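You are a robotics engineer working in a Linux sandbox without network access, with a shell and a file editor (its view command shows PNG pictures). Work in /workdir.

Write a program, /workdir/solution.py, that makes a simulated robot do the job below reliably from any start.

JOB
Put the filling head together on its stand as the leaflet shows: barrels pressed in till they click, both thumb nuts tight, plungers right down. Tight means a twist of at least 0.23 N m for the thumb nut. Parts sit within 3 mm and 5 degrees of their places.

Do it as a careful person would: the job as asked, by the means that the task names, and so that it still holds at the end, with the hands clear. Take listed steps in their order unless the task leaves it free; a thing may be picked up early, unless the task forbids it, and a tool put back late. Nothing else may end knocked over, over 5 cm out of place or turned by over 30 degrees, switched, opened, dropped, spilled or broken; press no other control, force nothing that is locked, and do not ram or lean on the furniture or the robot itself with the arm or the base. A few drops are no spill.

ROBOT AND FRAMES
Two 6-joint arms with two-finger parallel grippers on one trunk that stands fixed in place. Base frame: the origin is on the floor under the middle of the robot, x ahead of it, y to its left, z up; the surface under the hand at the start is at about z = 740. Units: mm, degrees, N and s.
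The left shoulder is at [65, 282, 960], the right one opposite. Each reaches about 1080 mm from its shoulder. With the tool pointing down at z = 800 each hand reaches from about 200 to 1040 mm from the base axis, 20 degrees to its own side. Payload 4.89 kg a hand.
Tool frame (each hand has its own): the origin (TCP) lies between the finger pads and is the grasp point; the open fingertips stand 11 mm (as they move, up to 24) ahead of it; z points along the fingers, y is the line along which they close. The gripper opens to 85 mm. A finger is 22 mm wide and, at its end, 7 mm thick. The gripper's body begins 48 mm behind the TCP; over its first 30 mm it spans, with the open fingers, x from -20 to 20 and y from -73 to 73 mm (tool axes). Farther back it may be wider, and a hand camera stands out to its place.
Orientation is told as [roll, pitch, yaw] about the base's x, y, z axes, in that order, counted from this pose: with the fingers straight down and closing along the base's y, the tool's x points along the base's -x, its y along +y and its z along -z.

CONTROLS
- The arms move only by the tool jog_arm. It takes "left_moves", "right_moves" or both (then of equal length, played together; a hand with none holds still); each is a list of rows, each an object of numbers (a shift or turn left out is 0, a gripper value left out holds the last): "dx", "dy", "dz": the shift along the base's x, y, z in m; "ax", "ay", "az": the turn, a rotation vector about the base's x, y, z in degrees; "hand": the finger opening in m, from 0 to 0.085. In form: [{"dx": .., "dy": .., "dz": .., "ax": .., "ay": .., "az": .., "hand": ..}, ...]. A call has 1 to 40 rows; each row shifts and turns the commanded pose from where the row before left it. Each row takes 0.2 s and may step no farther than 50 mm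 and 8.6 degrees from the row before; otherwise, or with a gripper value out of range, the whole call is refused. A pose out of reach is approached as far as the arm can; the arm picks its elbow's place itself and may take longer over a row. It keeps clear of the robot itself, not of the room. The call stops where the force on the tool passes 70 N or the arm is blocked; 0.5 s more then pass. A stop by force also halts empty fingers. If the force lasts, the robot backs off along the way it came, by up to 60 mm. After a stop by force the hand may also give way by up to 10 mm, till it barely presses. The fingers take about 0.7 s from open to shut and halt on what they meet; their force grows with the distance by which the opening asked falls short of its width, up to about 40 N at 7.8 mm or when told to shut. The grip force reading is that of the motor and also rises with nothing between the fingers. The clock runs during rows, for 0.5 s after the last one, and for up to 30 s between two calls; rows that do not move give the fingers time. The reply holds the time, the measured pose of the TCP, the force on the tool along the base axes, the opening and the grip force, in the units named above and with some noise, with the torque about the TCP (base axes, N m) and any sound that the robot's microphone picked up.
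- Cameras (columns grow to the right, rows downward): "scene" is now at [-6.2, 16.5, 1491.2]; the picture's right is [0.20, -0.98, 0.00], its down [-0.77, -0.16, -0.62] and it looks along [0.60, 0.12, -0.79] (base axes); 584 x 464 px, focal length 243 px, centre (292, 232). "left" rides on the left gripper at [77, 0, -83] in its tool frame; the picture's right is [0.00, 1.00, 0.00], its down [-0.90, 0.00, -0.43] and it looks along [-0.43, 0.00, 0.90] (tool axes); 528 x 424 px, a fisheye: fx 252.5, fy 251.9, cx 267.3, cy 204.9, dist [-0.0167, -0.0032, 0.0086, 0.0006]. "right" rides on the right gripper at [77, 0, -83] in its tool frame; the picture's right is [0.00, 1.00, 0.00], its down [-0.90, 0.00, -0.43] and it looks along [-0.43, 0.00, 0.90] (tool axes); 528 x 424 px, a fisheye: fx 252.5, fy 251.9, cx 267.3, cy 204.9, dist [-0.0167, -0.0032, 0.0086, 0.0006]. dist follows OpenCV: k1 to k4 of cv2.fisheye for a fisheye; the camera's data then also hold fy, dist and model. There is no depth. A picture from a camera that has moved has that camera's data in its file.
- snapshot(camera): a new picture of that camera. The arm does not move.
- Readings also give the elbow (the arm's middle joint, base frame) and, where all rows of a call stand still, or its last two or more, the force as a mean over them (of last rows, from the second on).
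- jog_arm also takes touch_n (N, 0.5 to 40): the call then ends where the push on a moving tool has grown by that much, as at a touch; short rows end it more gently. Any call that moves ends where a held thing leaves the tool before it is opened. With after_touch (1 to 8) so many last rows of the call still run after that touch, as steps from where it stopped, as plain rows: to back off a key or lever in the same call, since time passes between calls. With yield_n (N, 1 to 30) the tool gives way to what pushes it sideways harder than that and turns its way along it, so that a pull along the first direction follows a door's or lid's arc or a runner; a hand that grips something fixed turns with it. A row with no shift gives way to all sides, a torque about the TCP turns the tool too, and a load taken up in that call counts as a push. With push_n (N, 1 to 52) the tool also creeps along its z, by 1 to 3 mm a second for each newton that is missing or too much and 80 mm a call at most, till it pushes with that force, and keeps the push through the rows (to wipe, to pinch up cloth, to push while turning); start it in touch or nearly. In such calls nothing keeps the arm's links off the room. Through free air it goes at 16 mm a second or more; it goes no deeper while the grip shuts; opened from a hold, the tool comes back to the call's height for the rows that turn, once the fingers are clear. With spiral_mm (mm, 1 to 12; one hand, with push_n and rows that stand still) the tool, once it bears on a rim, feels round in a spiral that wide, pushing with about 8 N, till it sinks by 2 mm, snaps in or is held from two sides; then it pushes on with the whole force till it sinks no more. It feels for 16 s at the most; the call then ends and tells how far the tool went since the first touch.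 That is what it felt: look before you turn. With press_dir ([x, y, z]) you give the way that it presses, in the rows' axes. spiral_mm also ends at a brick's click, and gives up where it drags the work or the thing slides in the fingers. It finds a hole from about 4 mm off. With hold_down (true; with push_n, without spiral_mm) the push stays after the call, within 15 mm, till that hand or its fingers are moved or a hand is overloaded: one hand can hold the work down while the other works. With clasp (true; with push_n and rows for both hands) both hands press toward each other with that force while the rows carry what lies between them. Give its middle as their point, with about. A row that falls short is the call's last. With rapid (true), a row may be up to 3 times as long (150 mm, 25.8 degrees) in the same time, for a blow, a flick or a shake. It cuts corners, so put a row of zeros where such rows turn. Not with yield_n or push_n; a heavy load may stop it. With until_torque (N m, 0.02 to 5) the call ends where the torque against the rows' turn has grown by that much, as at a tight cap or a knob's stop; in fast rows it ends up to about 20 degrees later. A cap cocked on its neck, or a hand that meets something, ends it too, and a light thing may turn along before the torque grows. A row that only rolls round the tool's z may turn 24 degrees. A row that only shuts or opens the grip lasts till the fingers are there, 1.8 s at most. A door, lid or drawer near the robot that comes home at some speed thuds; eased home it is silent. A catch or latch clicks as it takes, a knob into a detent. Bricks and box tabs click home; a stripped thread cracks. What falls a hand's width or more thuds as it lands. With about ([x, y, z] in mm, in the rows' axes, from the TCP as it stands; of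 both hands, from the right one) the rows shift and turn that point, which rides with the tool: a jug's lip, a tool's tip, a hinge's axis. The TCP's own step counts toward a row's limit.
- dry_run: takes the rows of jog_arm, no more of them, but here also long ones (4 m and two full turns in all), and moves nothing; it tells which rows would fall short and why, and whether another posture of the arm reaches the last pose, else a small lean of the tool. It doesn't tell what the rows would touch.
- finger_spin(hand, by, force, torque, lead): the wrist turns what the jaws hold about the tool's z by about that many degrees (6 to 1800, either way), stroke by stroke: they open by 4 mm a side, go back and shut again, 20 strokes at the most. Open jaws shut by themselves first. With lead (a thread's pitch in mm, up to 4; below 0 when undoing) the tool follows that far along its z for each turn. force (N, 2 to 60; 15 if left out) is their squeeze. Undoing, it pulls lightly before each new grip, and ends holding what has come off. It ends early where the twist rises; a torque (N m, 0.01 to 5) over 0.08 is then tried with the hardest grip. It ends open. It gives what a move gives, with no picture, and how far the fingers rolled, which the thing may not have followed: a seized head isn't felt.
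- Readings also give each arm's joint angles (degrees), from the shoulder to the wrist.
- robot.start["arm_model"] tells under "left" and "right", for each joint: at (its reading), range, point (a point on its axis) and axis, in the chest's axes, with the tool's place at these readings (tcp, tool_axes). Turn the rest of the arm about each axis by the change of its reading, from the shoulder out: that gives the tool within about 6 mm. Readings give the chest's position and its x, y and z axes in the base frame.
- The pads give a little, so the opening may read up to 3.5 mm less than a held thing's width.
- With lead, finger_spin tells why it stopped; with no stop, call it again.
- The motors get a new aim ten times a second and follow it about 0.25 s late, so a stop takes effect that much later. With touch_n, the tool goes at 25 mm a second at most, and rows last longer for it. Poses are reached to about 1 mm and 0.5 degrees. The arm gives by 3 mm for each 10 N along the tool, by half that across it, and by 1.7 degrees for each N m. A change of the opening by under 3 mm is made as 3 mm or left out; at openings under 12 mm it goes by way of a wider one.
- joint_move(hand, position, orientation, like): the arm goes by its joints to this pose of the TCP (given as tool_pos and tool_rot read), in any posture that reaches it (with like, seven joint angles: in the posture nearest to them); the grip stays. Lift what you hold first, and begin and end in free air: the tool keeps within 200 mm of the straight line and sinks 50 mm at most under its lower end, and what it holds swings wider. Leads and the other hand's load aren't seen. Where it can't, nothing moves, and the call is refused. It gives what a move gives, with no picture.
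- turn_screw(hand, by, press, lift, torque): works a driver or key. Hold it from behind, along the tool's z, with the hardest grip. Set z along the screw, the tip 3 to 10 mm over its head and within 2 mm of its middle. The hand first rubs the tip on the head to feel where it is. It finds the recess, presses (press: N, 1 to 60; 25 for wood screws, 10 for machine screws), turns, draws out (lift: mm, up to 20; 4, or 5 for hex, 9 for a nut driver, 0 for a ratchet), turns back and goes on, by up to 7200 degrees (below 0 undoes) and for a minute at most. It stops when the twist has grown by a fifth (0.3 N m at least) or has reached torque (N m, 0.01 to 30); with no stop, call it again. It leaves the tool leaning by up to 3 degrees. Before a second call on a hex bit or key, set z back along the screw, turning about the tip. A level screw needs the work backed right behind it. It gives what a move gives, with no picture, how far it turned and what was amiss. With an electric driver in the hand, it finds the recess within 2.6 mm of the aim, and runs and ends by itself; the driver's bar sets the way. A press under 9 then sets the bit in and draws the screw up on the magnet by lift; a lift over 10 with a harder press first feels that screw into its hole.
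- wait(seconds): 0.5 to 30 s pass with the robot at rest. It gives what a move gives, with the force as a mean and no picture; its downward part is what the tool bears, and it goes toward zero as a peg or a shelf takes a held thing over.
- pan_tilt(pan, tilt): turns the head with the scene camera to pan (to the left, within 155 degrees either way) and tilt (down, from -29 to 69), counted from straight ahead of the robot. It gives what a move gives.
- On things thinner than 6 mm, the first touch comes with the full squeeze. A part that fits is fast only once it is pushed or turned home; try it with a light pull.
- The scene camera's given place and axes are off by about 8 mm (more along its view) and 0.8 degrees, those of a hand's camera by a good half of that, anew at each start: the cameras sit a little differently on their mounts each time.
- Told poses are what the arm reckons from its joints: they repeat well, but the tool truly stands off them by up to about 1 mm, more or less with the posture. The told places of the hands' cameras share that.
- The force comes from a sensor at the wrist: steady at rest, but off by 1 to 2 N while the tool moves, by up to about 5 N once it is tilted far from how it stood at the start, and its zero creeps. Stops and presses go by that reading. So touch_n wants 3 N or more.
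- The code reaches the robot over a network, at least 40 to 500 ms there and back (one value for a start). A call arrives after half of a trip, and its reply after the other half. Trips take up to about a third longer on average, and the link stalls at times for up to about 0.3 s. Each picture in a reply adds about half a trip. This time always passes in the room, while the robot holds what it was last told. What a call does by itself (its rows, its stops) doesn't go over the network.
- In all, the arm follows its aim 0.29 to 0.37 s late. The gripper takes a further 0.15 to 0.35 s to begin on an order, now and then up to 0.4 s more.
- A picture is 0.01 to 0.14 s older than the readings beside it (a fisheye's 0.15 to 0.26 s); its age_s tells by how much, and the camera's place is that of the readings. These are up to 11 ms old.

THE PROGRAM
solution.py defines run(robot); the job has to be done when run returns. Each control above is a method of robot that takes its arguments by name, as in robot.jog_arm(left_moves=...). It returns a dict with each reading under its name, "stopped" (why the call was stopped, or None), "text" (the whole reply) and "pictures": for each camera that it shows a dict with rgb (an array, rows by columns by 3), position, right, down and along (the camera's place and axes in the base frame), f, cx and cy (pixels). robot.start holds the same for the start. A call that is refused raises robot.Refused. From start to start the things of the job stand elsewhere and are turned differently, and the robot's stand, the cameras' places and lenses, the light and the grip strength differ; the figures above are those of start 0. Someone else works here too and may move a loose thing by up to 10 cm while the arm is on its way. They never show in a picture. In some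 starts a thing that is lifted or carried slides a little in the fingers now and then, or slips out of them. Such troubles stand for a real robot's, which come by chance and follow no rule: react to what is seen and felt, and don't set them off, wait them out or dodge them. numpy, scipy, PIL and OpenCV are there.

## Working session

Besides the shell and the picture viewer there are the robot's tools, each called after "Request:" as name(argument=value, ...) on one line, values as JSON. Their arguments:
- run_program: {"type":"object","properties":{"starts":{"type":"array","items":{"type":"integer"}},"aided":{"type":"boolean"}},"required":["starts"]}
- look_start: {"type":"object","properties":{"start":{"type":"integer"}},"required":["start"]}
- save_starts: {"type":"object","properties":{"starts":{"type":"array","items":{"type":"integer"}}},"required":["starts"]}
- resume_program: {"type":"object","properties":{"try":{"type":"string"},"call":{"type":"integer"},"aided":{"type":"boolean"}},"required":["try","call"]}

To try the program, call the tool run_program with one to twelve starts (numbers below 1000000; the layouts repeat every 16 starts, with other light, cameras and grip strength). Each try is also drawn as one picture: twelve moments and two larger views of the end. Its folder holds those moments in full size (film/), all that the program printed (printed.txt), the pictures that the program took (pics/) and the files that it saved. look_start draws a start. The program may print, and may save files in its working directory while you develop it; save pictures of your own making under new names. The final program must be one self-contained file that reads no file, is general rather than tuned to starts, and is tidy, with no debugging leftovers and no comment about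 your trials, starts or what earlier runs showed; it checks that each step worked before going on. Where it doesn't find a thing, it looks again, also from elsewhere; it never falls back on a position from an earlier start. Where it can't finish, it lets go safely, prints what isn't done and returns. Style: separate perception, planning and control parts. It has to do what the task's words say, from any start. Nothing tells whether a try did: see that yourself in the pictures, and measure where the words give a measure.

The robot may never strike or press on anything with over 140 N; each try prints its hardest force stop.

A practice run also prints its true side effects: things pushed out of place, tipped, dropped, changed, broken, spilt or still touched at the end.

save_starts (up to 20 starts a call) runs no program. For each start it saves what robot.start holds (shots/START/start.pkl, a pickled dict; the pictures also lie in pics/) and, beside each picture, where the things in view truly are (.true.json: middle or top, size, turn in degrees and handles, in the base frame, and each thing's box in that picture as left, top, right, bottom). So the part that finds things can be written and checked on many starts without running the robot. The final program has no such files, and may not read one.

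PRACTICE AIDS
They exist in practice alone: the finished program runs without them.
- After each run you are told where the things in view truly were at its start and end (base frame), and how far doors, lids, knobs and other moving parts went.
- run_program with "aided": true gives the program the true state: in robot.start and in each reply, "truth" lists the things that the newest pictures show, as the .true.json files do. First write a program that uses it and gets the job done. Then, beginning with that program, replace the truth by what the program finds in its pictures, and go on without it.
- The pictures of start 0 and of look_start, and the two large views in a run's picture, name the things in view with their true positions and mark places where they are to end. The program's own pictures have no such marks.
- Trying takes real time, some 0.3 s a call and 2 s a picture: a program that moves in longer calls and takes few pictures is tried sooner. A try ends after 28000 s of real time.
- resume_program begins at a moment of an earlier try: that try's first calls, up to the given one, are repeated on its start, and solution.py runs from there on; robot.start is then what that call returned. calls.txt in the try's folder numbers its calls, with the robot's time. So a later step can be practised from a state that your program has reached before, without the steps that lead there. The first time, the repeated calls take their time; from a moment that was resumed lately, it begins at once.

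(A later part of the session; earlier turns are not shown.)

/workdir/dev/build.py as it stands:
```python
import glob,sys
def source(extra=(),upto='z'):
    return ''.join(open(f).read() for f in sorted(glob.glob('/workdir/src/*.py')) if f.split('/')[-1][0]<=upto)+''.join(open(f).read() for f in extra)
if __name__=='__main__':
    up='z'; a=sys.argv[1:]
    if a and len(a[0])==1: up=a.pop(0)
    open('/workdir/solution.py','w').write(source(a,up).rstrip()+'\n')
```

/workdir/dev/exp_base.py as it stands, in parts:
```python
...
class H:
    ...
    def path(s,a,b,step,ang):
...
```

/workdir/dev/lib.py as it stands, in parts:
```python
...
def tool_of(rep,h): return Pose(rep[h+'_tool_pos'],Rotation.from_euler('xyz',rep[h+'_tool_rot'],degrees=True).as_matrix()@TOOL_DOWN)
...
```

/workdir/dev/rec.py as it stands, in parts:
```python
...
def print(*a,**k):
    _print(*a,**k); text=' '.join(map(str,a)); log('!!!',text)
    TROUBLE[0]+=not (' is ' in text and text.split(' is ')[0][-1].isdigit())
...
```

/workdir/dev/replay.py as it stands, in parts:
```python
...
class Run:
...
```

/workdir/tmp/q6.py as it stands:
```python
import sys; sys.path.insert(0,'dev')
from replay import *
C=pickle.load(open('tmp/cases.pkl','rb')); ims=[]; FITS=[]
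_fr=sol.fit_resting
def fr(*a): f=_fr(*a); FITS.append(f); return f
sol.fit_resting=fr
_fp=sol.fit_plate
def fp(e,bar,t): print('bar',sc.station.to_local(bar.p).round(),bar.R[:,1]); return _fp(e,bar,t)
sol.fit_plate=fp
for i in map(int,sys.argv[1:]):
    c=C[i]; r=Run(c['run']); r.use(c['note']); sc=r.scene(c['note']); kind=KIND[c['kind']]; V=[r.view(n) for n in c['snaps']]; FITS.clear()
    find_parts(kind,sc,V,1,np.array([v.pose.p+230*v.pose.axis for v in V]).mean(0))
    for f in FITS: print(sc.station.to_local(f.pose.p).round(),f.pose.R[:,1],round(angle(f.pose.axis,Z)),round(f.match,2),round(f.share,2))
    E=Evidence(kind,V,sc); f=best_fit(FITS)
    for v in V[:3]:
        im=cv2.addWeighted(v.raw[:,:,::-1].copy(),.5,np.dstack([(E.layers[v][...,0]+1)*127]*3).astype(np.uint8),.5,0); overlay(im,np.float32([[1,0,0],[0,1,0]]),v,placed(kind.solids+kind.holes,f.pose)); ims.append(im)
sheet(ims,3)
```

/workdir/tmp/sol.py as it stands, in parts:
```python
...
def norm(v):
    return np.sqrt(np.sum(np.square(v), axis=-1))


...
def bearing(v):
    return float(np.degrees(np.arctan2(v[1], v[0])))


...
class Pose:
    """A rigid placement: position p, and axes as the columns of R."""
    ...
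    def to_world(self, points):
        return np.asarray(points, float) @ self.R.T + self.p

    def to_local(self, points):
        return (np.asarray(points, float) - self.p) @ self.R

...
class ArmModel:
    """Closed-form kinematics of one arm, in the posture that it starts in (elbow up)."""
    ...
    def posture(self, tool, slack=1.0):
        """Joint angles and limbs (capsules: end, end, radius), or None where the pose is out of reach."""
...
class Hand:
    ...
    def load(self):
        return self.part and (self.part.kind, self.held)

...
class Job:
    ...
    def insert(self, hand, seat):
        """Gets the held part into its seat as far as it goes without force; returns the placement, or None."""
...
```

```bash
cd /workdir && export OMP_NUM_THREADS=1 && python3 dev/build.py && (python3 dev/t_cases.py all 0 2 > tmp/c1.txt 2>&1 & python3 dev/t_cases.py all 1 2 > tmp/c2.txt 2>&1; wait) ; cat tmp/c1.txt tmp/c2.txt | sort -n | cut -c1-170
```

```text
0 nozzle 3v 1s  err0.8 tilt90/87 m0.91 s0.54 | false m0.71 s0.12 [-204. -215.   27.]
1 nozzle 3v 1s  err0.7 tilt89/89 m0.87 s0.54 | false m0.67 s0.20 [-215.  214.   27.]
2 nozzle 3v 1s  err0.8 tilt90/87 m0.89 s0.56 | false m0.74 s0.22 [-204.  185.   27.]
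3 barrel 3v 1s  err0.8 tilt90/90 m0.81 s0.60 
4 thumb nut 3v 1s  err0.8 tilt0/0 m0.74 s0.71 
5 nozzle 3v 1s  err0.8 tilt89/89 m0.93 s0.58 | false m0.77 s0.15 [-215. -188.   27.]
6 nozzle 3v 1s  err0.4 tilt90/89 m0.91 s0.61 | false m0.79 s0.21 [-214.  186.   27.]
7 thumb nut 3v 1s  err0.7 tilt0/0 m0.84 s0.73 
8 barrel 3v 1s  err0.7 tilt90/90 m0.83 s0.61 
9 nozzle 3v 2s  err0.4 tilt180/180 m0.90 s0.62 | false m0.75 s0.16 [-192.  177.   14.]
10 nozzle 3v 1s  err0.7 tilt180/180 m0.90 s0.66 | false m0.77 s0.25 [-168.  347.   14.]
11 nozzle 3v 1s  err1.2 tilt90/89 m0.90 s0.57 | false m0.71 s0.26 [-204.  286.   27.]
12 nozzle 3v 1s  err0.8 tilt180/180 m0.90 s0.49 | false m0.74 s0.23 [-205.  160.   14.]
13 nozzle 3v 1s  err0.9 tilt89/87 m0.89 s0.50 | false m0.71 s0.16 [-212.  185.   27.]
14 nozzle 3v 2s  err0.7 tilt180/180 m0.87 s0.62 | false m0.74 s0.21 [-73.  74.  10.]
15 nozzle 3v 1s  err0.7 tilt90/89 m0.89 s0.56 | false m0.74 s0.27 [-202.  186.   27.]
16 barrel 3v 1s  err1.1 tilt89/90 m0.77 s0.49 | false m0.73 s0.50 [105.  46.  11.]
17 barrel 3v 1s  err1.7 tilt90/90 m0.79 s0.54 
18 barrel 3v 2s MISSED err0.9 tilt90/90 m0.82 s0.62 
19 barrel 3v 2s MISSED err0.6 tilt90/90 m0.81 s0.58 
20 barrel 3v 1s MISSED err0.5 tilt90/90 m0.82 s0.51 
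21 guide plate 22v 8s  err0.5 tilt1/0 
22 plunger 22v 3s  err0.7 tilt0/0; err0.4 tilt0/0; err0.4 tilt0/0 
23 barrel 22v 3s  err0.9 tilt90/90 m0.75 s0.63; err2.5 tilt90/90 m0.78 s0.58 
24 thumb nut 22v 4s  err1.0 tilt0/0 m0.83 s0.72; err1.1 tilt0/0 m0.79 s0.75 
25 barrel 3v 1s  err1.2 tilt90/90 m0.79 s0.54 
26 barrel 3v 1s  err0.7 tilt90/90 m0.80 s0.59 
27 barrel 3v 1s  err0.8 tilt90/90 m0.79 s0.56 
28 barrel 3v 1s  err1.0 tilt90/90 m0.78 s0.57 
29 barrel 3v 1s  err0.9 tilt90/90 m0.78 s0.62 
30 guide plate 22v 8s  err0.8 tilt1/0 m0.81 s0.61 
31 plunger 22v 3s  err0.7 tilt0/0; err1.0 tilt0/0; err0.6 tilt0/0 
32 barrel 22v 3s  err2.3 tilt90/90 m0.75 s0.61 
33 thumb nut 22v 4s  err1.1 tilt0/0 m0.83 s0.71; err1.1 tilt0/0 m0.79 s0.74 
34 barrel 3v 1s  err0.5 tilt90/90 m0.78 s0.52 
35 barrel 3v 1s  err0.5 tilt90/90 m0.80 s0.50 
36 barrel 3v 1s  err0.6 tilt90/90 m0.80 s0.53 
37 barrel 3v 1s  err0.6 tilt90/90 m0.82 s0.55 
38 barrel 3v 1s  err0.4 tilt90/90 m0.80 s0.56 
39 guide plate 22v 8s  err0.7 tilt1/0 m0.82 s0.59 
40 plunger 22v 3s  err0.6 tilt0/0; err0.8 tilt0/0; err0.6 tilt0/0 
41 barrel 22v 3s  err2.4 tilt90/90 m0.74 s0.58 
42 thumb nut 22v 4s  err1.0 tilt0/0 m0.79 s0.73; err1.0 tilt0/0 m0.83 s0.70 
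43 barrel 3v 1s  err0.6 tilt90/90 m0.80 s0.52 
44 barrel 3v 1s  err0.7 tilt90/90 m0.80 s0.52 
45 barrel 3v 1s  err0.5 tilt90/90 m0.81 s0.52 
46 barrel 3v 1s  err0.5 tilt90/90 m0.81 s0.54 
47 nozzle 3v 2s  err0.4 tilt89/89 m0.89 s0.55 | false m0.70 s0.16 [-252.   84.   27.]
48 nozzle 3v 1s  err0.9 tilt72/72 m0.89 s0.56 | false m0.71 s0.18 [-250.   91.   27.]
49 barrel 3v 1s  err0.9 tilt90/90 m0.83 s0.57 
50 barrel 3v 1s  err0.3 tilt90/90 m0.80 s0.54 
51 guide plate 3v 4s MISSED  | false m0.64 s0.11 [-31. -21. 117.]
52 guide plate 3v 6s  err1.5 tilt33/32 m0.77 s0.47 | false m0.66 s-0.05 [-106. -108.   23.]
53 guide plate 17v 15s  err0.7 tilt32/32 m0.79 s0.40 | false m0.59 s-0.03 [-59. -26.   4.]
54 guide plate 20v 11s  err0.8 tilt33/32 m0.82 s0.46 
55 plunger 20v 3s  err1.1 tilt0/0; err0.4 tilt0/0; err0.6 tilt0/0 
56 thumb nut 20v 4s  err0.9 tilt0/0 m0.81 s0.73; err0.9 tilt0/0 m0.74 s0.72 
57 guide plate 3v 0s MISSED  
58 guide plate 17v 16s  err0.8 tilt33/32 m0.81 s0.42 | false m0.61 s-0.05 [-48. -15.   4.]
59 guide plate 20v 16s  err1.0 tilt32/32 m0.82 s0.41 
60 plunger 20v 3s  err0.8 tilt1/0; err0.2 tilt0/0; err0.5 tilt0/0 
61 thumb nut 20v 4s  err0.8 tilt0/0 m0.80 s0.69; err0.9 tilt0/0 m0.74 s0.69 
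62 guide plate 3v 2s MISSED  | false m0.40 s0.11 [ 20. -22.  21.]
63 guide plate 3v 2s MISSED  | false m0.44 s0.10 [-8. 11. 26.]
64 guide plate 17v 17s  err0.9 tilt32/32 m0.82 s0.43 | false m0.62 s-0.05 [-53. -20.   4.]
65 nozzle 3v 2s  err0.8 tilt180/180 m0.91 s0.64 | false m0.76 s0.15 [-233.  179.   14.]
66 nozzle 3v 1s  err0.4 tilt89/89 m0.89 s0.54 | false m0.65 s0.16 [-247.  139.   27.]
67 nozzle 3v 1s  err1.1 tilt89/87 m0.91 s0.52 | false m0.70 s0.12 [-212.  214.   27.]
68 nozzle 3v 1s MISSED  
69 nozzle 17v 5s  err0.8 tilt90/89 m0.87 s0.65 | false m0.70 s0.27 [-357.   97.   27.]
70 nozzle 3v 1s  err1.2 tilt90/87 m0.90 s0.50 | false m0.72 s0.18 [-287.   35.   27.]
71 barrel 3v 2s  err1.1 tilt68/69 m0.78 s0.60 | false m0.65 s0.14 [57. 16. 12.]
72 barrel 3v 1s  err0.2 tilt90/90 m0.79 s0.67 
73 guide plate 3v 2s  err0.8 tilt1/0 
74 guide plate 3v 2s  err0.3 tilt0/0 m0.75 s0.54 
75 guide plate 3v 3s  BAD err4.7 tilt1/0 | false m0.73 s0.23 [-134.   17.   30.]
76 guide plate 3v 4s MISSED  | false m0.57 s-0.09 [-423.   -0.   93.]
77 guide plate 3v 1s MISSED  | false m0.65 s-0.24 [-183.  -15.   67.]
78 guide plate 17v 8s  err0.2 tilt2/0 m0.82 s0.55 
79 guide plate 22v 13s  err0.2 tilt1/0 m0.81 s0.56 
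80 plunger 22v 3s  err0.8 tilt0/0; err0.5 tilt0/0; err1.0 tilt0/0 
81 thumb nut 22v 4s  err0.9 tilt0/0 m0.85 s0.75; err0.9 tilt0/0 m0.84 s0.71 
82 guide plate 3v 2s  err1.2 tilt0/0 m0.77 s0.53 
83 guide plate 17v 8s  err1.2 tilt0/0 m0.78 s0.54 
84 guide plate 3v 0s MISSED  
85 guide plate 3v 1s MISSED  
86 guide plate 17v 8s  err1.3 tilt0/0 m0.76 s0.65 
87 guide plate 3v 2s  err0.6 tilt0/0 m0.81 s0.57 
88 guide plate 3v 2s  err0.4 tilt0/0 m0.78 s0.55 
89 guide plate 22v 8s  err1.0 tilt0/0 m0.82 s0.59 
90 plunger 22v 3s  err1.0 tilt0/0; err1.1 tilt0/0; err0.5 tilt0/0 
91 thumb nut 22v 4s  err1.0 tilt0/0 m0.85 s0.73; err0.8 tilt0/0 m0.82 s0.73 
92 guide plate 3v 2s  err0.6 tilt0/0 m0.79 s0.58 
93 guide plate 3v 2s  err0.8 tilt0/0 m0.78 s0.56 
94 guide plate 3v 2s  err0.5 tilt0/0 m0.76 s0.61 
95 guide plate 3v 5s  err0.6 tilt0/0 m0.77 s0.48 | false m0.53 s-0.13 [-260.  208.   70.]
```

```bash
cd /workdir && export OMP_NUM_THREADS=1 && python3 - <<'E'
import sys; sys.path.insert(0,'dev')
from replay import *
C=pickle.load(open('tmp/cases.pkl','rb'))
for i in (51,68,75):
    c=C[i]; st=Pose(*c['note']['station']); print(i,c['run'],c['snaps'],[(st.to_local(np.array(t['centre'])).round(1).tolist(),t['yaw'],t['tilt']) for t in c['truth']], bearing(st.R[:,0]))
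E
python3 tmp/q6.py 75 51; grep -n "def sheet" -A8 dev/lib.py
```

```text
51 013_start2 [205, 207, 209] [([-31.0, -6.3, 91.0], 128.0, 56)] 0.0073400336754113294
68 013_start21 [110, 112, 114] [([-345.3, 81.1, 13.7], -149.0, 89), ([-0.3, -0.1, 60.7], 165.0, 0), ([-0.4, -42.1, 60.7], -91.0, 0)] 0.046875435194936914
75 013_start21 [283, 285, 288] [([-125.3, 3.0, 19.7], -90.0, 0)] 0.046875435194936914
bar [-111.    1.   20.] [ 0.08 -1.   -0.05]
bar [-135.   19.   21.] [-0.08 -0.99  0.09]
bar [-127.    0.   28.] [-0.25  0.96  0.15]
bar [-132.   52.   30.] [-0.29 -0.93  0.22]
bar [-142.    4.   31.] [ 0.08 -0.99 -0.11]
bar [-134.  -44.   28.] [ 0.34 -0.91 -0.23]
[-115.    3.   16.] [ 0.04 -1.   -0.03] 169 0.81 0.18
[-115.    2.   16.] [ 0.03 -1.   -0.01] 155 0.68 -0.01
[-115.    2.   16.] [ 0.04 -1.   -0.03] 169 0.81 0.17
[-133.    6.   20.] [-0.01 -1.    0.01] 31 0.68 0.31
[-132.    5.   19.] [-0.01 -1.    0.01] 27 0.68 0.23
[-132.    6.   19.] [-0.01 -1.    0.01] 33 0.68 0.3
[-127.    8.   25.] [-0.09  0.99  0.07] 14 0.81 0.24
[-131.    6.   27.] [-0.18  0.98  0.11] 11 0.69 0.16
[-132.    7.   27.] [-0.13  0.99  0.1 ] 24 0.71 0.13
[-134.   17.   30.] [-0.18 -0.97  0.14] 163 0.73 0.23
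[-134.   17.   28.] [-0.22 -0.96  0.16] 153 0.61 0.05
[-133.   18.   29.] [-0.23 -0.96  0.15] 167 0.68 0.19
[-139.    8.   32.] [ 0.1  -0.99 -0.07] 123 0.77 0.17
[-138.    9.   29.] [ 0.1  -0.99 -0.07] 112 0.64 0.06
[-135.    9.   27.] [ 0.09 -0.99 -0.07] 128 0.72 0.04
[-129.  -28.   26.] [ 0.31 -0.93 -0.21] 16 0.67 0.16
[-130.  -28.   24.] [ 0.23 -0.95 -0.19] 26 0.63 0.02
[-129.  -28.   25.] [ 0.29 -0.94 -0.2 ] 14 0.65 0.17
bar [-44.  -6.  89.] [-0.3   0.39 -0.87]
bar [-20.   2.  95.] [ 0.42 -0.42  0.81]
bar [-45.  60. 103.] [-0.12 -0.54 -0.83]
bar [-21. -29. 144.] [ 0.37 -0.7   0.61]
bar [-10. -24. 134.] [-0.25  0.55 -0.8 ]
bar [-43.  77. 101.] [0.04 0.37 0.93]
[-31.  -5.  92.] [-0.33  0.44 -0.83] 120 0.72 0.04
[-31.  -5.  93.] [-0.35  0.45 -0.82] 119 0.67 0.0
[-31.  -6.  92.] [-0.35  0.45 -0.82] 124 0.76 0.14
[-30.  -6.  91.] [ 0.35 -0.45  0.82] 124 0.77 0.17
[-29.  -6.  92.] [ 0.35 -0.43  0.83] 123 0.76 0.12
[-30.  -6.  91.] [ 0.35 -0.45  0.82] 125 0.77 0.19
[-31. -20. 118.] [ 0.35 -0.6   0.72] 69 0.65 0.08
[-29. -22. 117.] [ 0.35 -0.61  0.71] 64 0.64 -0.08
[-31. -21. 117.] [ 0.35 -0.61  0.72] 77 0.64 0.11
[-22. -12. 109.] [-0.35  0.45 -0.82] 59 0.7 -0.08
[-22. -13. 109.] [-0.35  0.45 -0.82] 58 0.71 -0.1
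[-23. -10. 108.] [-0.35  0.45 -0.82] 61 0.69 -0.08
37:def sheet(ims,cols,out='/workdir/tmp/a.png'):
38-    h=max(i.shape[0] for i in ims); w=max(i.shape[1] for i in ims)
39-    ims=[cv2.copyMakeBorder(i,0,h-i.shape[0],0,w-i.shape[1],0) for i in ims]
40-    while len(ims)%cols: ims.append(np.zeros_like(ims[0]))
41-    cv2.imwrite(out,np.vstack([np.hstack(ims[i:i+cols]) for i in range(0,len(ims),cols)]))
42-NAME={'nozzle':'filling nozzle','barrel':'dosing barrel','guide plate':'guide plate','thumb nut':'thumb nut','plunger':'dosing plunger'}
43-def crop(v,k,poses,size=130,mask=True,extra=12):
44-    c=poses[0].p; px=v.project(c); r=252*(k.skin[:,2].max()+extra if k is not PLATE else 125)/norm(c-v.pose.p); h=size/2
45-    M=np.float32([[h/r,0,h-px[0]*h/r],[0,h/r,h-px[1]*h/r]])
```

View /workdir/tmp/a.png

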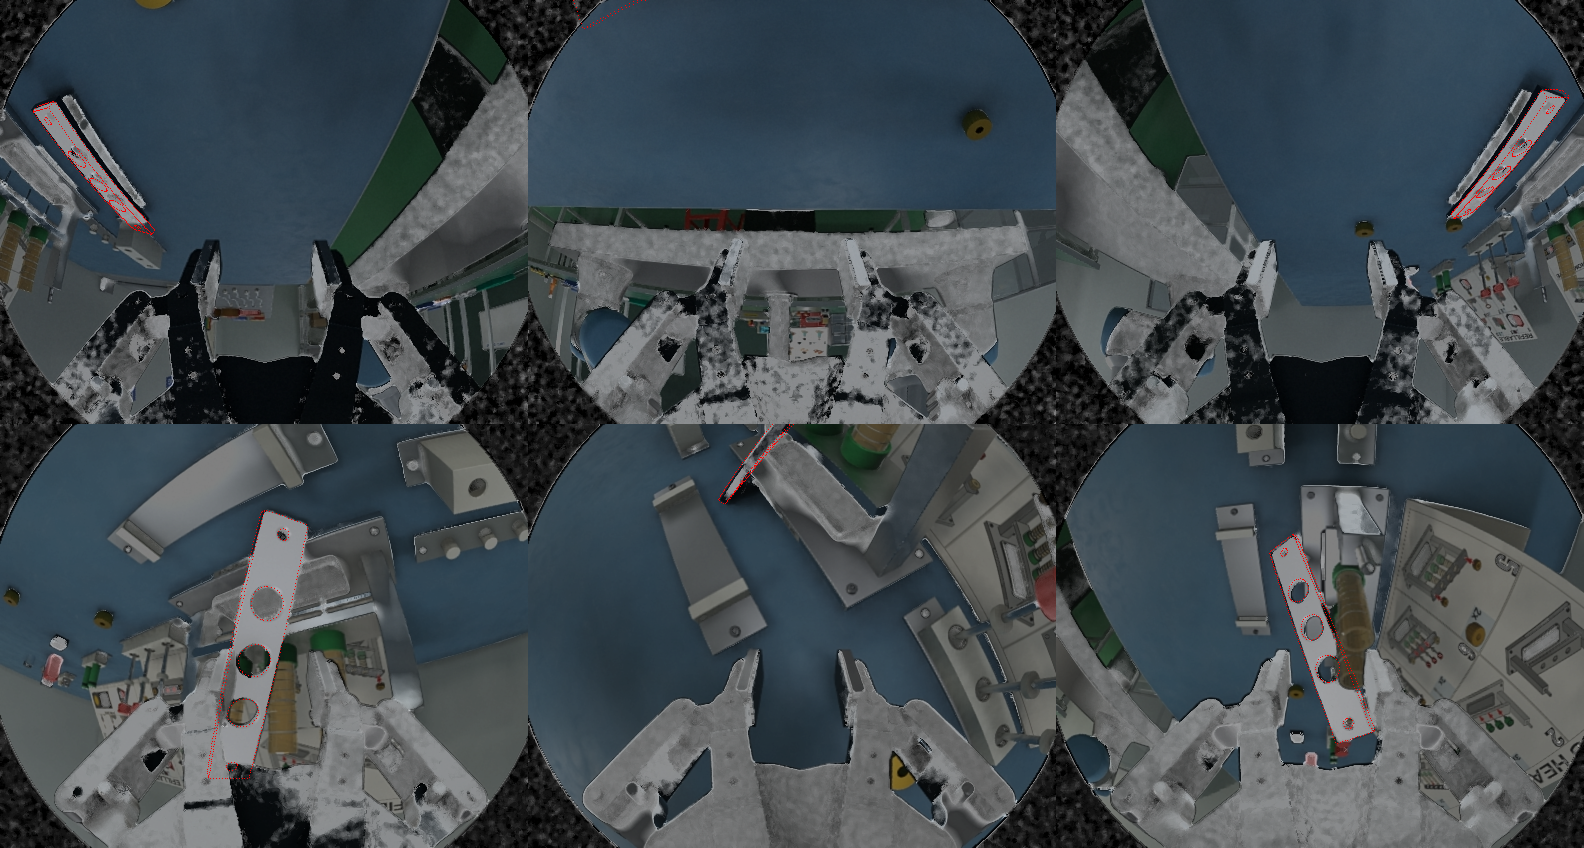

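```bash
cd /workdir && grep -n "#21[5-9] \|#22[0-9] \|#23[0-3] " -A0 runs/013_start1/log.txt | cut -c1-220; OMP_NUM_THREADS=1 python3 - <<'E'
import sys; sys.path.insert(0,'dev')
from replay import *
def segd(a,b,c,d):
    u=np.linspace(0,1,30)[:,None]; P=a+u*(b-a); Q=c+u*(d-c); return norm(P[:,None]-Q[None]).min()
for name in ('013_start1','013_start2','013_start21','012_start19','012_start20','012_start24'):
    r=Run(name); A={h:ArmModel(r.start['arm_model'][h],r.start['chest position']) for h in('left','right')}; out=[]
    for n,c in r.calls.items():
        if c[0]=='snapshot': continue
        T={h:tool_of(r.read[n],h) for h in A}; L={}
        for h in A:
            p=A[h].posture(T[h],slack=0); t=T[h]
            L[h]=(p[1] if p else [])+[(t.to_world([0,0,-120]),t.to_world([0,0,-10]),45),(t.to_world([80,0,-100]),t.to_world([0,0,-100]),28)]
        g=min((segd(a,b,c_,d)-r1-r2,i,j) for i,(a,b,r1) in enumerate(L['left']) for j,(c_,d,r2) in enumerate(L['right']))
        out.append((round(g[0]),n,g[1],g[2]))
    print(name,sorted(out)[:14])
r=Run('013_start1'); print(r.calls[224][2]['text'])
E
```

```text
301:  #215 r4 t726 r jog 3  [697.1 63.8 764.7] F[0 0 -1] w21.3  
302:  #216 r7 t730 r jog 11 touch_n=10 [696.7 63.6 804.6] F[0 -0 -1] w21.3  
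--
304:  #217 r14 t736 r jog 25  [412.1 227.0 799.4] F[0 0 -1] w21.3  
305:  #218 r9 t741 r jog 22 touch_n=4 [412.4 226.4 764.6] F[0 0 1] w21.3 stopped in row 20 (right hand): TOUCH 
306:  #219 r3 t743 r jog 3  [412.4 226.4 764.6] F[1 0 -0] w25.9  
307:  #220 r4 t746 r jog 12 touch_n=10 [412.5 226.4 810.2] F[0 0 -1] w25.9  
308:  #221 r2 snap right
309:  #222 r9 t754 r jog 27  [412.3 230.7 894.9] F[0 0 -1] w25.9  
310:  #223 r2 snap right
311:  #224 r5 t759 l jog 16  [594.4 355.2 844.7] F[-1 1 -3] w26.2  
--
313:  #225 r2 t760 r jog 10 touch_n=15 [412.3 225.5 896.1] F[1 -0 -1] w25.9  
314:  #226 r2 t761 r jog 10 touch_n=15 [412.2 225.5 895.9] F[0 0 -1] w25.9  
315:  #227 r2 t762 r jog 10 touch_n=15 [412.2 225.5 895.9] F[1 0 -1] w25.9  
--
318:  #228 r7 t768 r jog 18  [757.3 100.5 895.3] F[0 0 -1] w25.9  
319:  #229 r3 snap right
320:  #230 r7 t775 r jog 25  [763.8 66.4 895.3] F[0 1 -1] w25.9  
321:  #231 r2 snap right
322:  #232 r4 t779 r jog 12  [748.2 76.5 895.1] F[0 0 -0] w25.9  
323:  #233 r3 snap right
013_start1 [(9, 224, 0, 4), (10, 225, 0, 4), (10, 226, 0, 4), (10, 227, 0, 4), (38, 303, 5, 5), (60, 58, 5, 5), (72, 52, 6, 5), (79, 172, 5, 5), (79, 376, 6, 5), (80, 237, 6, 5), (80, 389, 6, 5), (80, 445, 6, 5), (81, 384, 6, 5), (81, 453, 6, 5)]
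013_start2 [(33, 113, 3, 6), (36, 73, 5, 5), (38, 75, 5, 5), (39, 46, 4, 0), (57, 50, 4, 0), (82, 49, 4, 0), (83, 48, 4, 0), (88, 199, 3, 5), (91, 56, 5, 5), (91, 195, 3, 5), (93, 54, 5, 5), (94, 59, 5, 5), (94, 197, 3, 5), (94, 198, 3, 5)]
013_start21 [(79, 158, 5, 6), (81, 65, 5, 5), (88, 224, 5, 5), (89, 64, 5, 5), (89, 66, 5, 5), (89, 67, 5, 5), (91, 68, 5, 5), (92, 399, 5, 5), (92, 400, 5, 5), (93, 500, 4, 5), (94, 227, 5, 5), (94, 397, 5, 5), (94, 398, 5, 5), (94, 401, 5, 5)]
012_start19 [(37, 253, 5, 6), (40, 100, 0, 3), (42, 102, 0, 3), (42, 103, 0, 3), (50, 93, 0, 3), (55, 104, 0, 3), (57, 64, 5, 5), (61, 90, 0, 3), (63, 288, 5, 6), (68, 59, 5, 5), (69, 170, 5, 5), (70, 40, 5, 5), (70, 146, 5, 5), (72, 57, 5, 5)]
012_start20 [(37, 33, 0, 3), (37, 34, 0, 3), (45, 35, 0, 3), (48, 31, 0, 3), (62, 216, 5, 6), (63, 119, 5, 6), (65, 186, 5, 6), (66, 134, 5, 5), (69, 77, 5, 5), (69, 78, 5, 5), (74, 112, 5, 5), (78, 74, 5, 5), (78, 79, 5, 5), (79, 76, 5, 5)]
012_start24 [(32, 184, 5, 6), (51, 185, 5, 6), (57, 203, 5, 6), (64, 120, 5, 5), (65, 204, 5, 6), (66, 118, 5, 5), (67, 90, 5, 5), (73, 40, 5, 5), (74, 38, 5, 5), (77, 102, 5, 5), (83, 239, 5, 5), (84, 121, 5, 5), (84, 220, 5, 5), (84, 221, 5, 5)]
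clock: 758.7
left_tool_pos: [594.4, 355.2, 844.7]
left_tool_rot: [-5.0, 46.8, 23.3]
left_ft_force: [-0.7, 0.8, -2.6]
left_torque: [-0.24, 0.18, 0.01]
left_width: 26.2
left_finger_force: 0.1
left_joint angles: [-13.2, 39.6, 0.0, 82.0, 76.0, 77.7, 7.0]
left_elbow: [325.9, 474.8, 1286.9]
left hand out of reach, approached as far as the arm can: row 13 (row 13: the arm would meet the other arm; short by 31.0 mm and 4.0 degrees)
right_tool_pos: [412.3, 230.6, 895.0]
right_tool_rot: [-0.1, -14.6, -60.2]
right_ft_force: [0.5, -0.2, -1.1]
right_torque: [-0.01, 0.0, -0.03]
right_width: 25.9
right_finger_force: 0.1
right_joint angles: [55.4, 43.5, 0.0, 65.6, 102.5, 103.1, 116.4]
right_elbow: [219.9, -174.9, 1268.2]
left joints allow a turn about the tool's z of: [180.0, -160.0]
chest position: [-0.1, 0.1, 959.8]
chest axes: [[1.0, -0.0001, 0.0], [0.0001, 1.0, 0.0], [0.0, 0.0, 1.0]]
head pan, tilt: [2.1, 52.0]
```

```bash
cd /workdir && cat dev/t_grip.py; cat dev/ed.py; sed -n 1,36p dev/lib.py; export OMP_NUM_THREADS=1; (for k in 0 3; do timeout 270 python3 dev/t_grip.py $k 60; done > tmp/g1.txt 2>&1 & for k in 1 4; do timeout 270 python3 dev/t_grip.py $k 60; done > tmp/g2.txt 2>&1; wait); cat tmp/g1.txt tmp/g2.txt | cut -c1-600
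```

```text
"""which random resting poses have no pick: python3 dev/t_grip.py kindindex n"""
from lib import *
k=KINDS[int(sys.argv[1])]; N=int(sys.argv[2]); rng=np.random.default_rng(int(sys.argv[3]) if len(sys.argv)>3 else 0)
class R:
    def __init__(s,i): s.start=pickle.load(open(f'/workdir/shots/{i}/start.pkl','rb'))
def staged(i,k):
    sc=scene_of(i)
    for kk in KINDS[:KINDS.index(k)]:
        for n,p in enumerate(sc.loose(kk)): p.pose=sc.seat(kk,n); p.seat=n
    return sc
bad=0
for n in range(N):
    i=n%16; sc=staged(i,k); r=R(i); rd=dict(r.start); hands=[Hand(r,h,rd) for h in('left','right')]; P=Planner(sc,hands); part=sc.loose(k)[0]
    while True:
        tilt=rng.choice(k.tilts if k.round else [0,0,0,90]); Rm=turn(rng.uniform(0,360)*Z)@turn(tilt*Y)
        l=np.array([rng.uniform(-170,130),rng.uniform(-300,300),k.height(Rm)]); pose=sc.station*Pose(l,Rm)
        if -12<intrusion(k,pose,sc.obstacles([part]),0)<-.3: break
    part.pose=pose; t=time.process_time(); r=P.next_pick([part],sc.seat(k,0)); t=time.process_time()-t
    if not r or r[0].part is not part:
        bad+=not r; print(k.name,'lay',i,l.round(),'tilt',tilt,'yaw',round(bearing(Rm[:,1] if k is PLATE else Rm[:,2])),'gap %.1f'%-intrusion(k,pose,sc.obstacles([part]),0),r and 'neighbour',f'{t:.0f}s',flush=True)
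print(k.name,'none',bad,'of',N)
def sub(f,a,b,n=1):
    f=f if '/' in f else __import__('glob').glob(f'/workdir/src/{f}_*.py')[0]
    s=open(f).read(); assert a in s,(f,a); open(f,'w').write(s.replace(a,b,n))
def between(f,a,b,new):
    f=f if '/' in f else __import__('glob').glob(f'/workdir/src/{f}_*.py')[0]
    s=open(f).read(); i=s.index(a); j=s.index(b,i+1) if b else len(s); open(f,'w').write(s[:i]+new+s[j:])
import sys,pickle,glob,json,time,os
sys.path.insert(0,'/workdir/dev')
import build
open(f'/workdir/tmp/sol{os.getpid()}.tmp','w').write(build.source()); os.replace(f'/workdir/tmp/sol{os.getpid()}.tmp','/workdir/tmp/sol.py')
sys.path.insert(0,'/workdir/tmp')
from sol import *
import sol
np.set_printoptions(precision=2,suppress=True,linewidth=170)
def tool_of(rep,h): return Pose(rep[h+'_tool_pos'],Rotation.from_euler('xyz',rep[h+'_tool_rot'],degrees=True).as_matrix()@TOOL_DOWN)
def truths(i):
    T=[]
    for f in glob.glob(f'/workdir/shots/{i%16}/pics/*.true.json'):
        for t in json.load(open(f))['things']:
            if not any(t['name']==u['name'] and t['centre']==u['centre'] for u in T): T.append(t)
    return T
def true_station(i):
    t=[t for t in truths(i) if t['name']=='guide plate'][0]
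    return Pose([t['centre'][0]+120,t['centre'][1],740])
def survey(i,ks=range(7),with_start=True):
    d=pickle.load(open(glob.glob(f'/workdir/runs/0[01][09]_start{i}/survey.pkl')[0],'rb')); s=d['start']
    cams={h:Camera(s['pictures'][h],tool_of(s,h)) for h in('left','right')}
    V0=[View(cams[h],s['pictures'][h],tool_of(s,h),85) for h in cams]
    V=[View(cams[x['h']],x['pic'],tool_of(x['rep'],x['h']),85) for x in d['shots'] if x['k'] in ks]
    T=truths(i)
    for x in d['shots']:
        for t in x['truth']:
            if not any(t['name']==u['name'] and norm(np.subtract(t['centre'],u['centre']))<3 for u in T): T.append(t)
    return s,cams,V0,V,T
def calibrated(i,ks=range(7)):
    s,cams,V0,V,T=survey(i,ks); st,m=pickle.load(open(f'/workdir/tmp/cal{i}_7.pkl','rb'))
    for h,c in cams.items(): c.mount,c.arm_error=m[h]
    return s,cams,V0,V,T,st
def canvas(v,k=2): return cv2.resize(np.clip(v.rgb[:,:,::-1],0,255).astype(np.uint8),None,fx=k,fy=k,interpolation=cv2.INTER_CUBIC)
def dots(im,px,k,col=(0,0,255),r=1):
    for p in px:
        if np.all(np.abs(p)<2000): cv2.circle(im,(int((p[0]+.5)*k),int((p[1]+.5)*k)),r,col,-1)
nozzle lay 5 [ 107. -140.   27.] tilt 180.0 yaw -71 gap 9.4 None 0s
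nozzle lay 6 [ 113. -143.   27.] tilt 180.0 yaw -45 gap 5.5 None 0s
nozzle lay 10 [  47. -212.   27.] tilt 180.0 yaw -146 gap 4.7 neighbour 1s
nozzle none 2 of 60
thumb nut lay 5 [ 107. -140.   14.] tilt 90 yaw -71 gap 11.3 None 0s
thumb nut lay 7 [57.  8. 14.] tilt 90 yaw 6 gap 3.2 None 0s
thumb nut lay 10 [ 113. -224.    8.] tilt 180 yaw -107 gap 4.3 None 0s
thumb nut lay 12 [  44. -200.    9.] tilt 180 yaw -119 gap 2.5 neighbour 1s
thumb nut lay 13 [125.  43.   9.] tilt 180 yaw 32 gap 7.5 None 0s
thumb nut lay 9 [ 111. -243.   14.] tilt 90 yaw 73 gap 7.6 None 0s
thumb nut lay 11 [ -31. -128.   14.] tilt 90 yaw -173 gap 2.5 neighbour 0s
thumb nut lay 4 [  47. -212.   14.] tilt 90 yaw -146 gap 5.8 neighbour 0s
thumb nut lay 6 [108. -50.   8.] tilt 180 yaw 101 gap 10.1 None 0s
thumb nut lay 9 [ 72. -29.   9.] tilt 180 yaw 89 gap 2.1 None 0s
thumb nut lay 8 [70. 85. 14.] tilt 90 yaw -114 gap 9.3 None 0s
thumb nut lay 9 [ 69. -35.   8.] tilt 0 yaw 0 gap 6.4 None 1s
thumb nut none 9 of 60
barrel lay 9 [  40. -124.   40.] tilt 0 yaw 0 gap 0.7 neighbour 5s
barrel lay 2 [ 118. -280.   40.] tilt 0 yaw 0 gap 9.2 None 4s
barrel none 1 of 60
plunger lay 2 [  93. -265.    9.] tilt 88.3 yaw 86 gap 9.9 None 0s
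plunger lay 4 [  43. -161.    9.] tilt 88.3 yaw 136 gap 0.7 None 0s
plunger lay 4 [  86. -192.    9.] tilt 88.3 yaw -170 gap 0.3 neighbour 0s
plunger none 2 of 60
```

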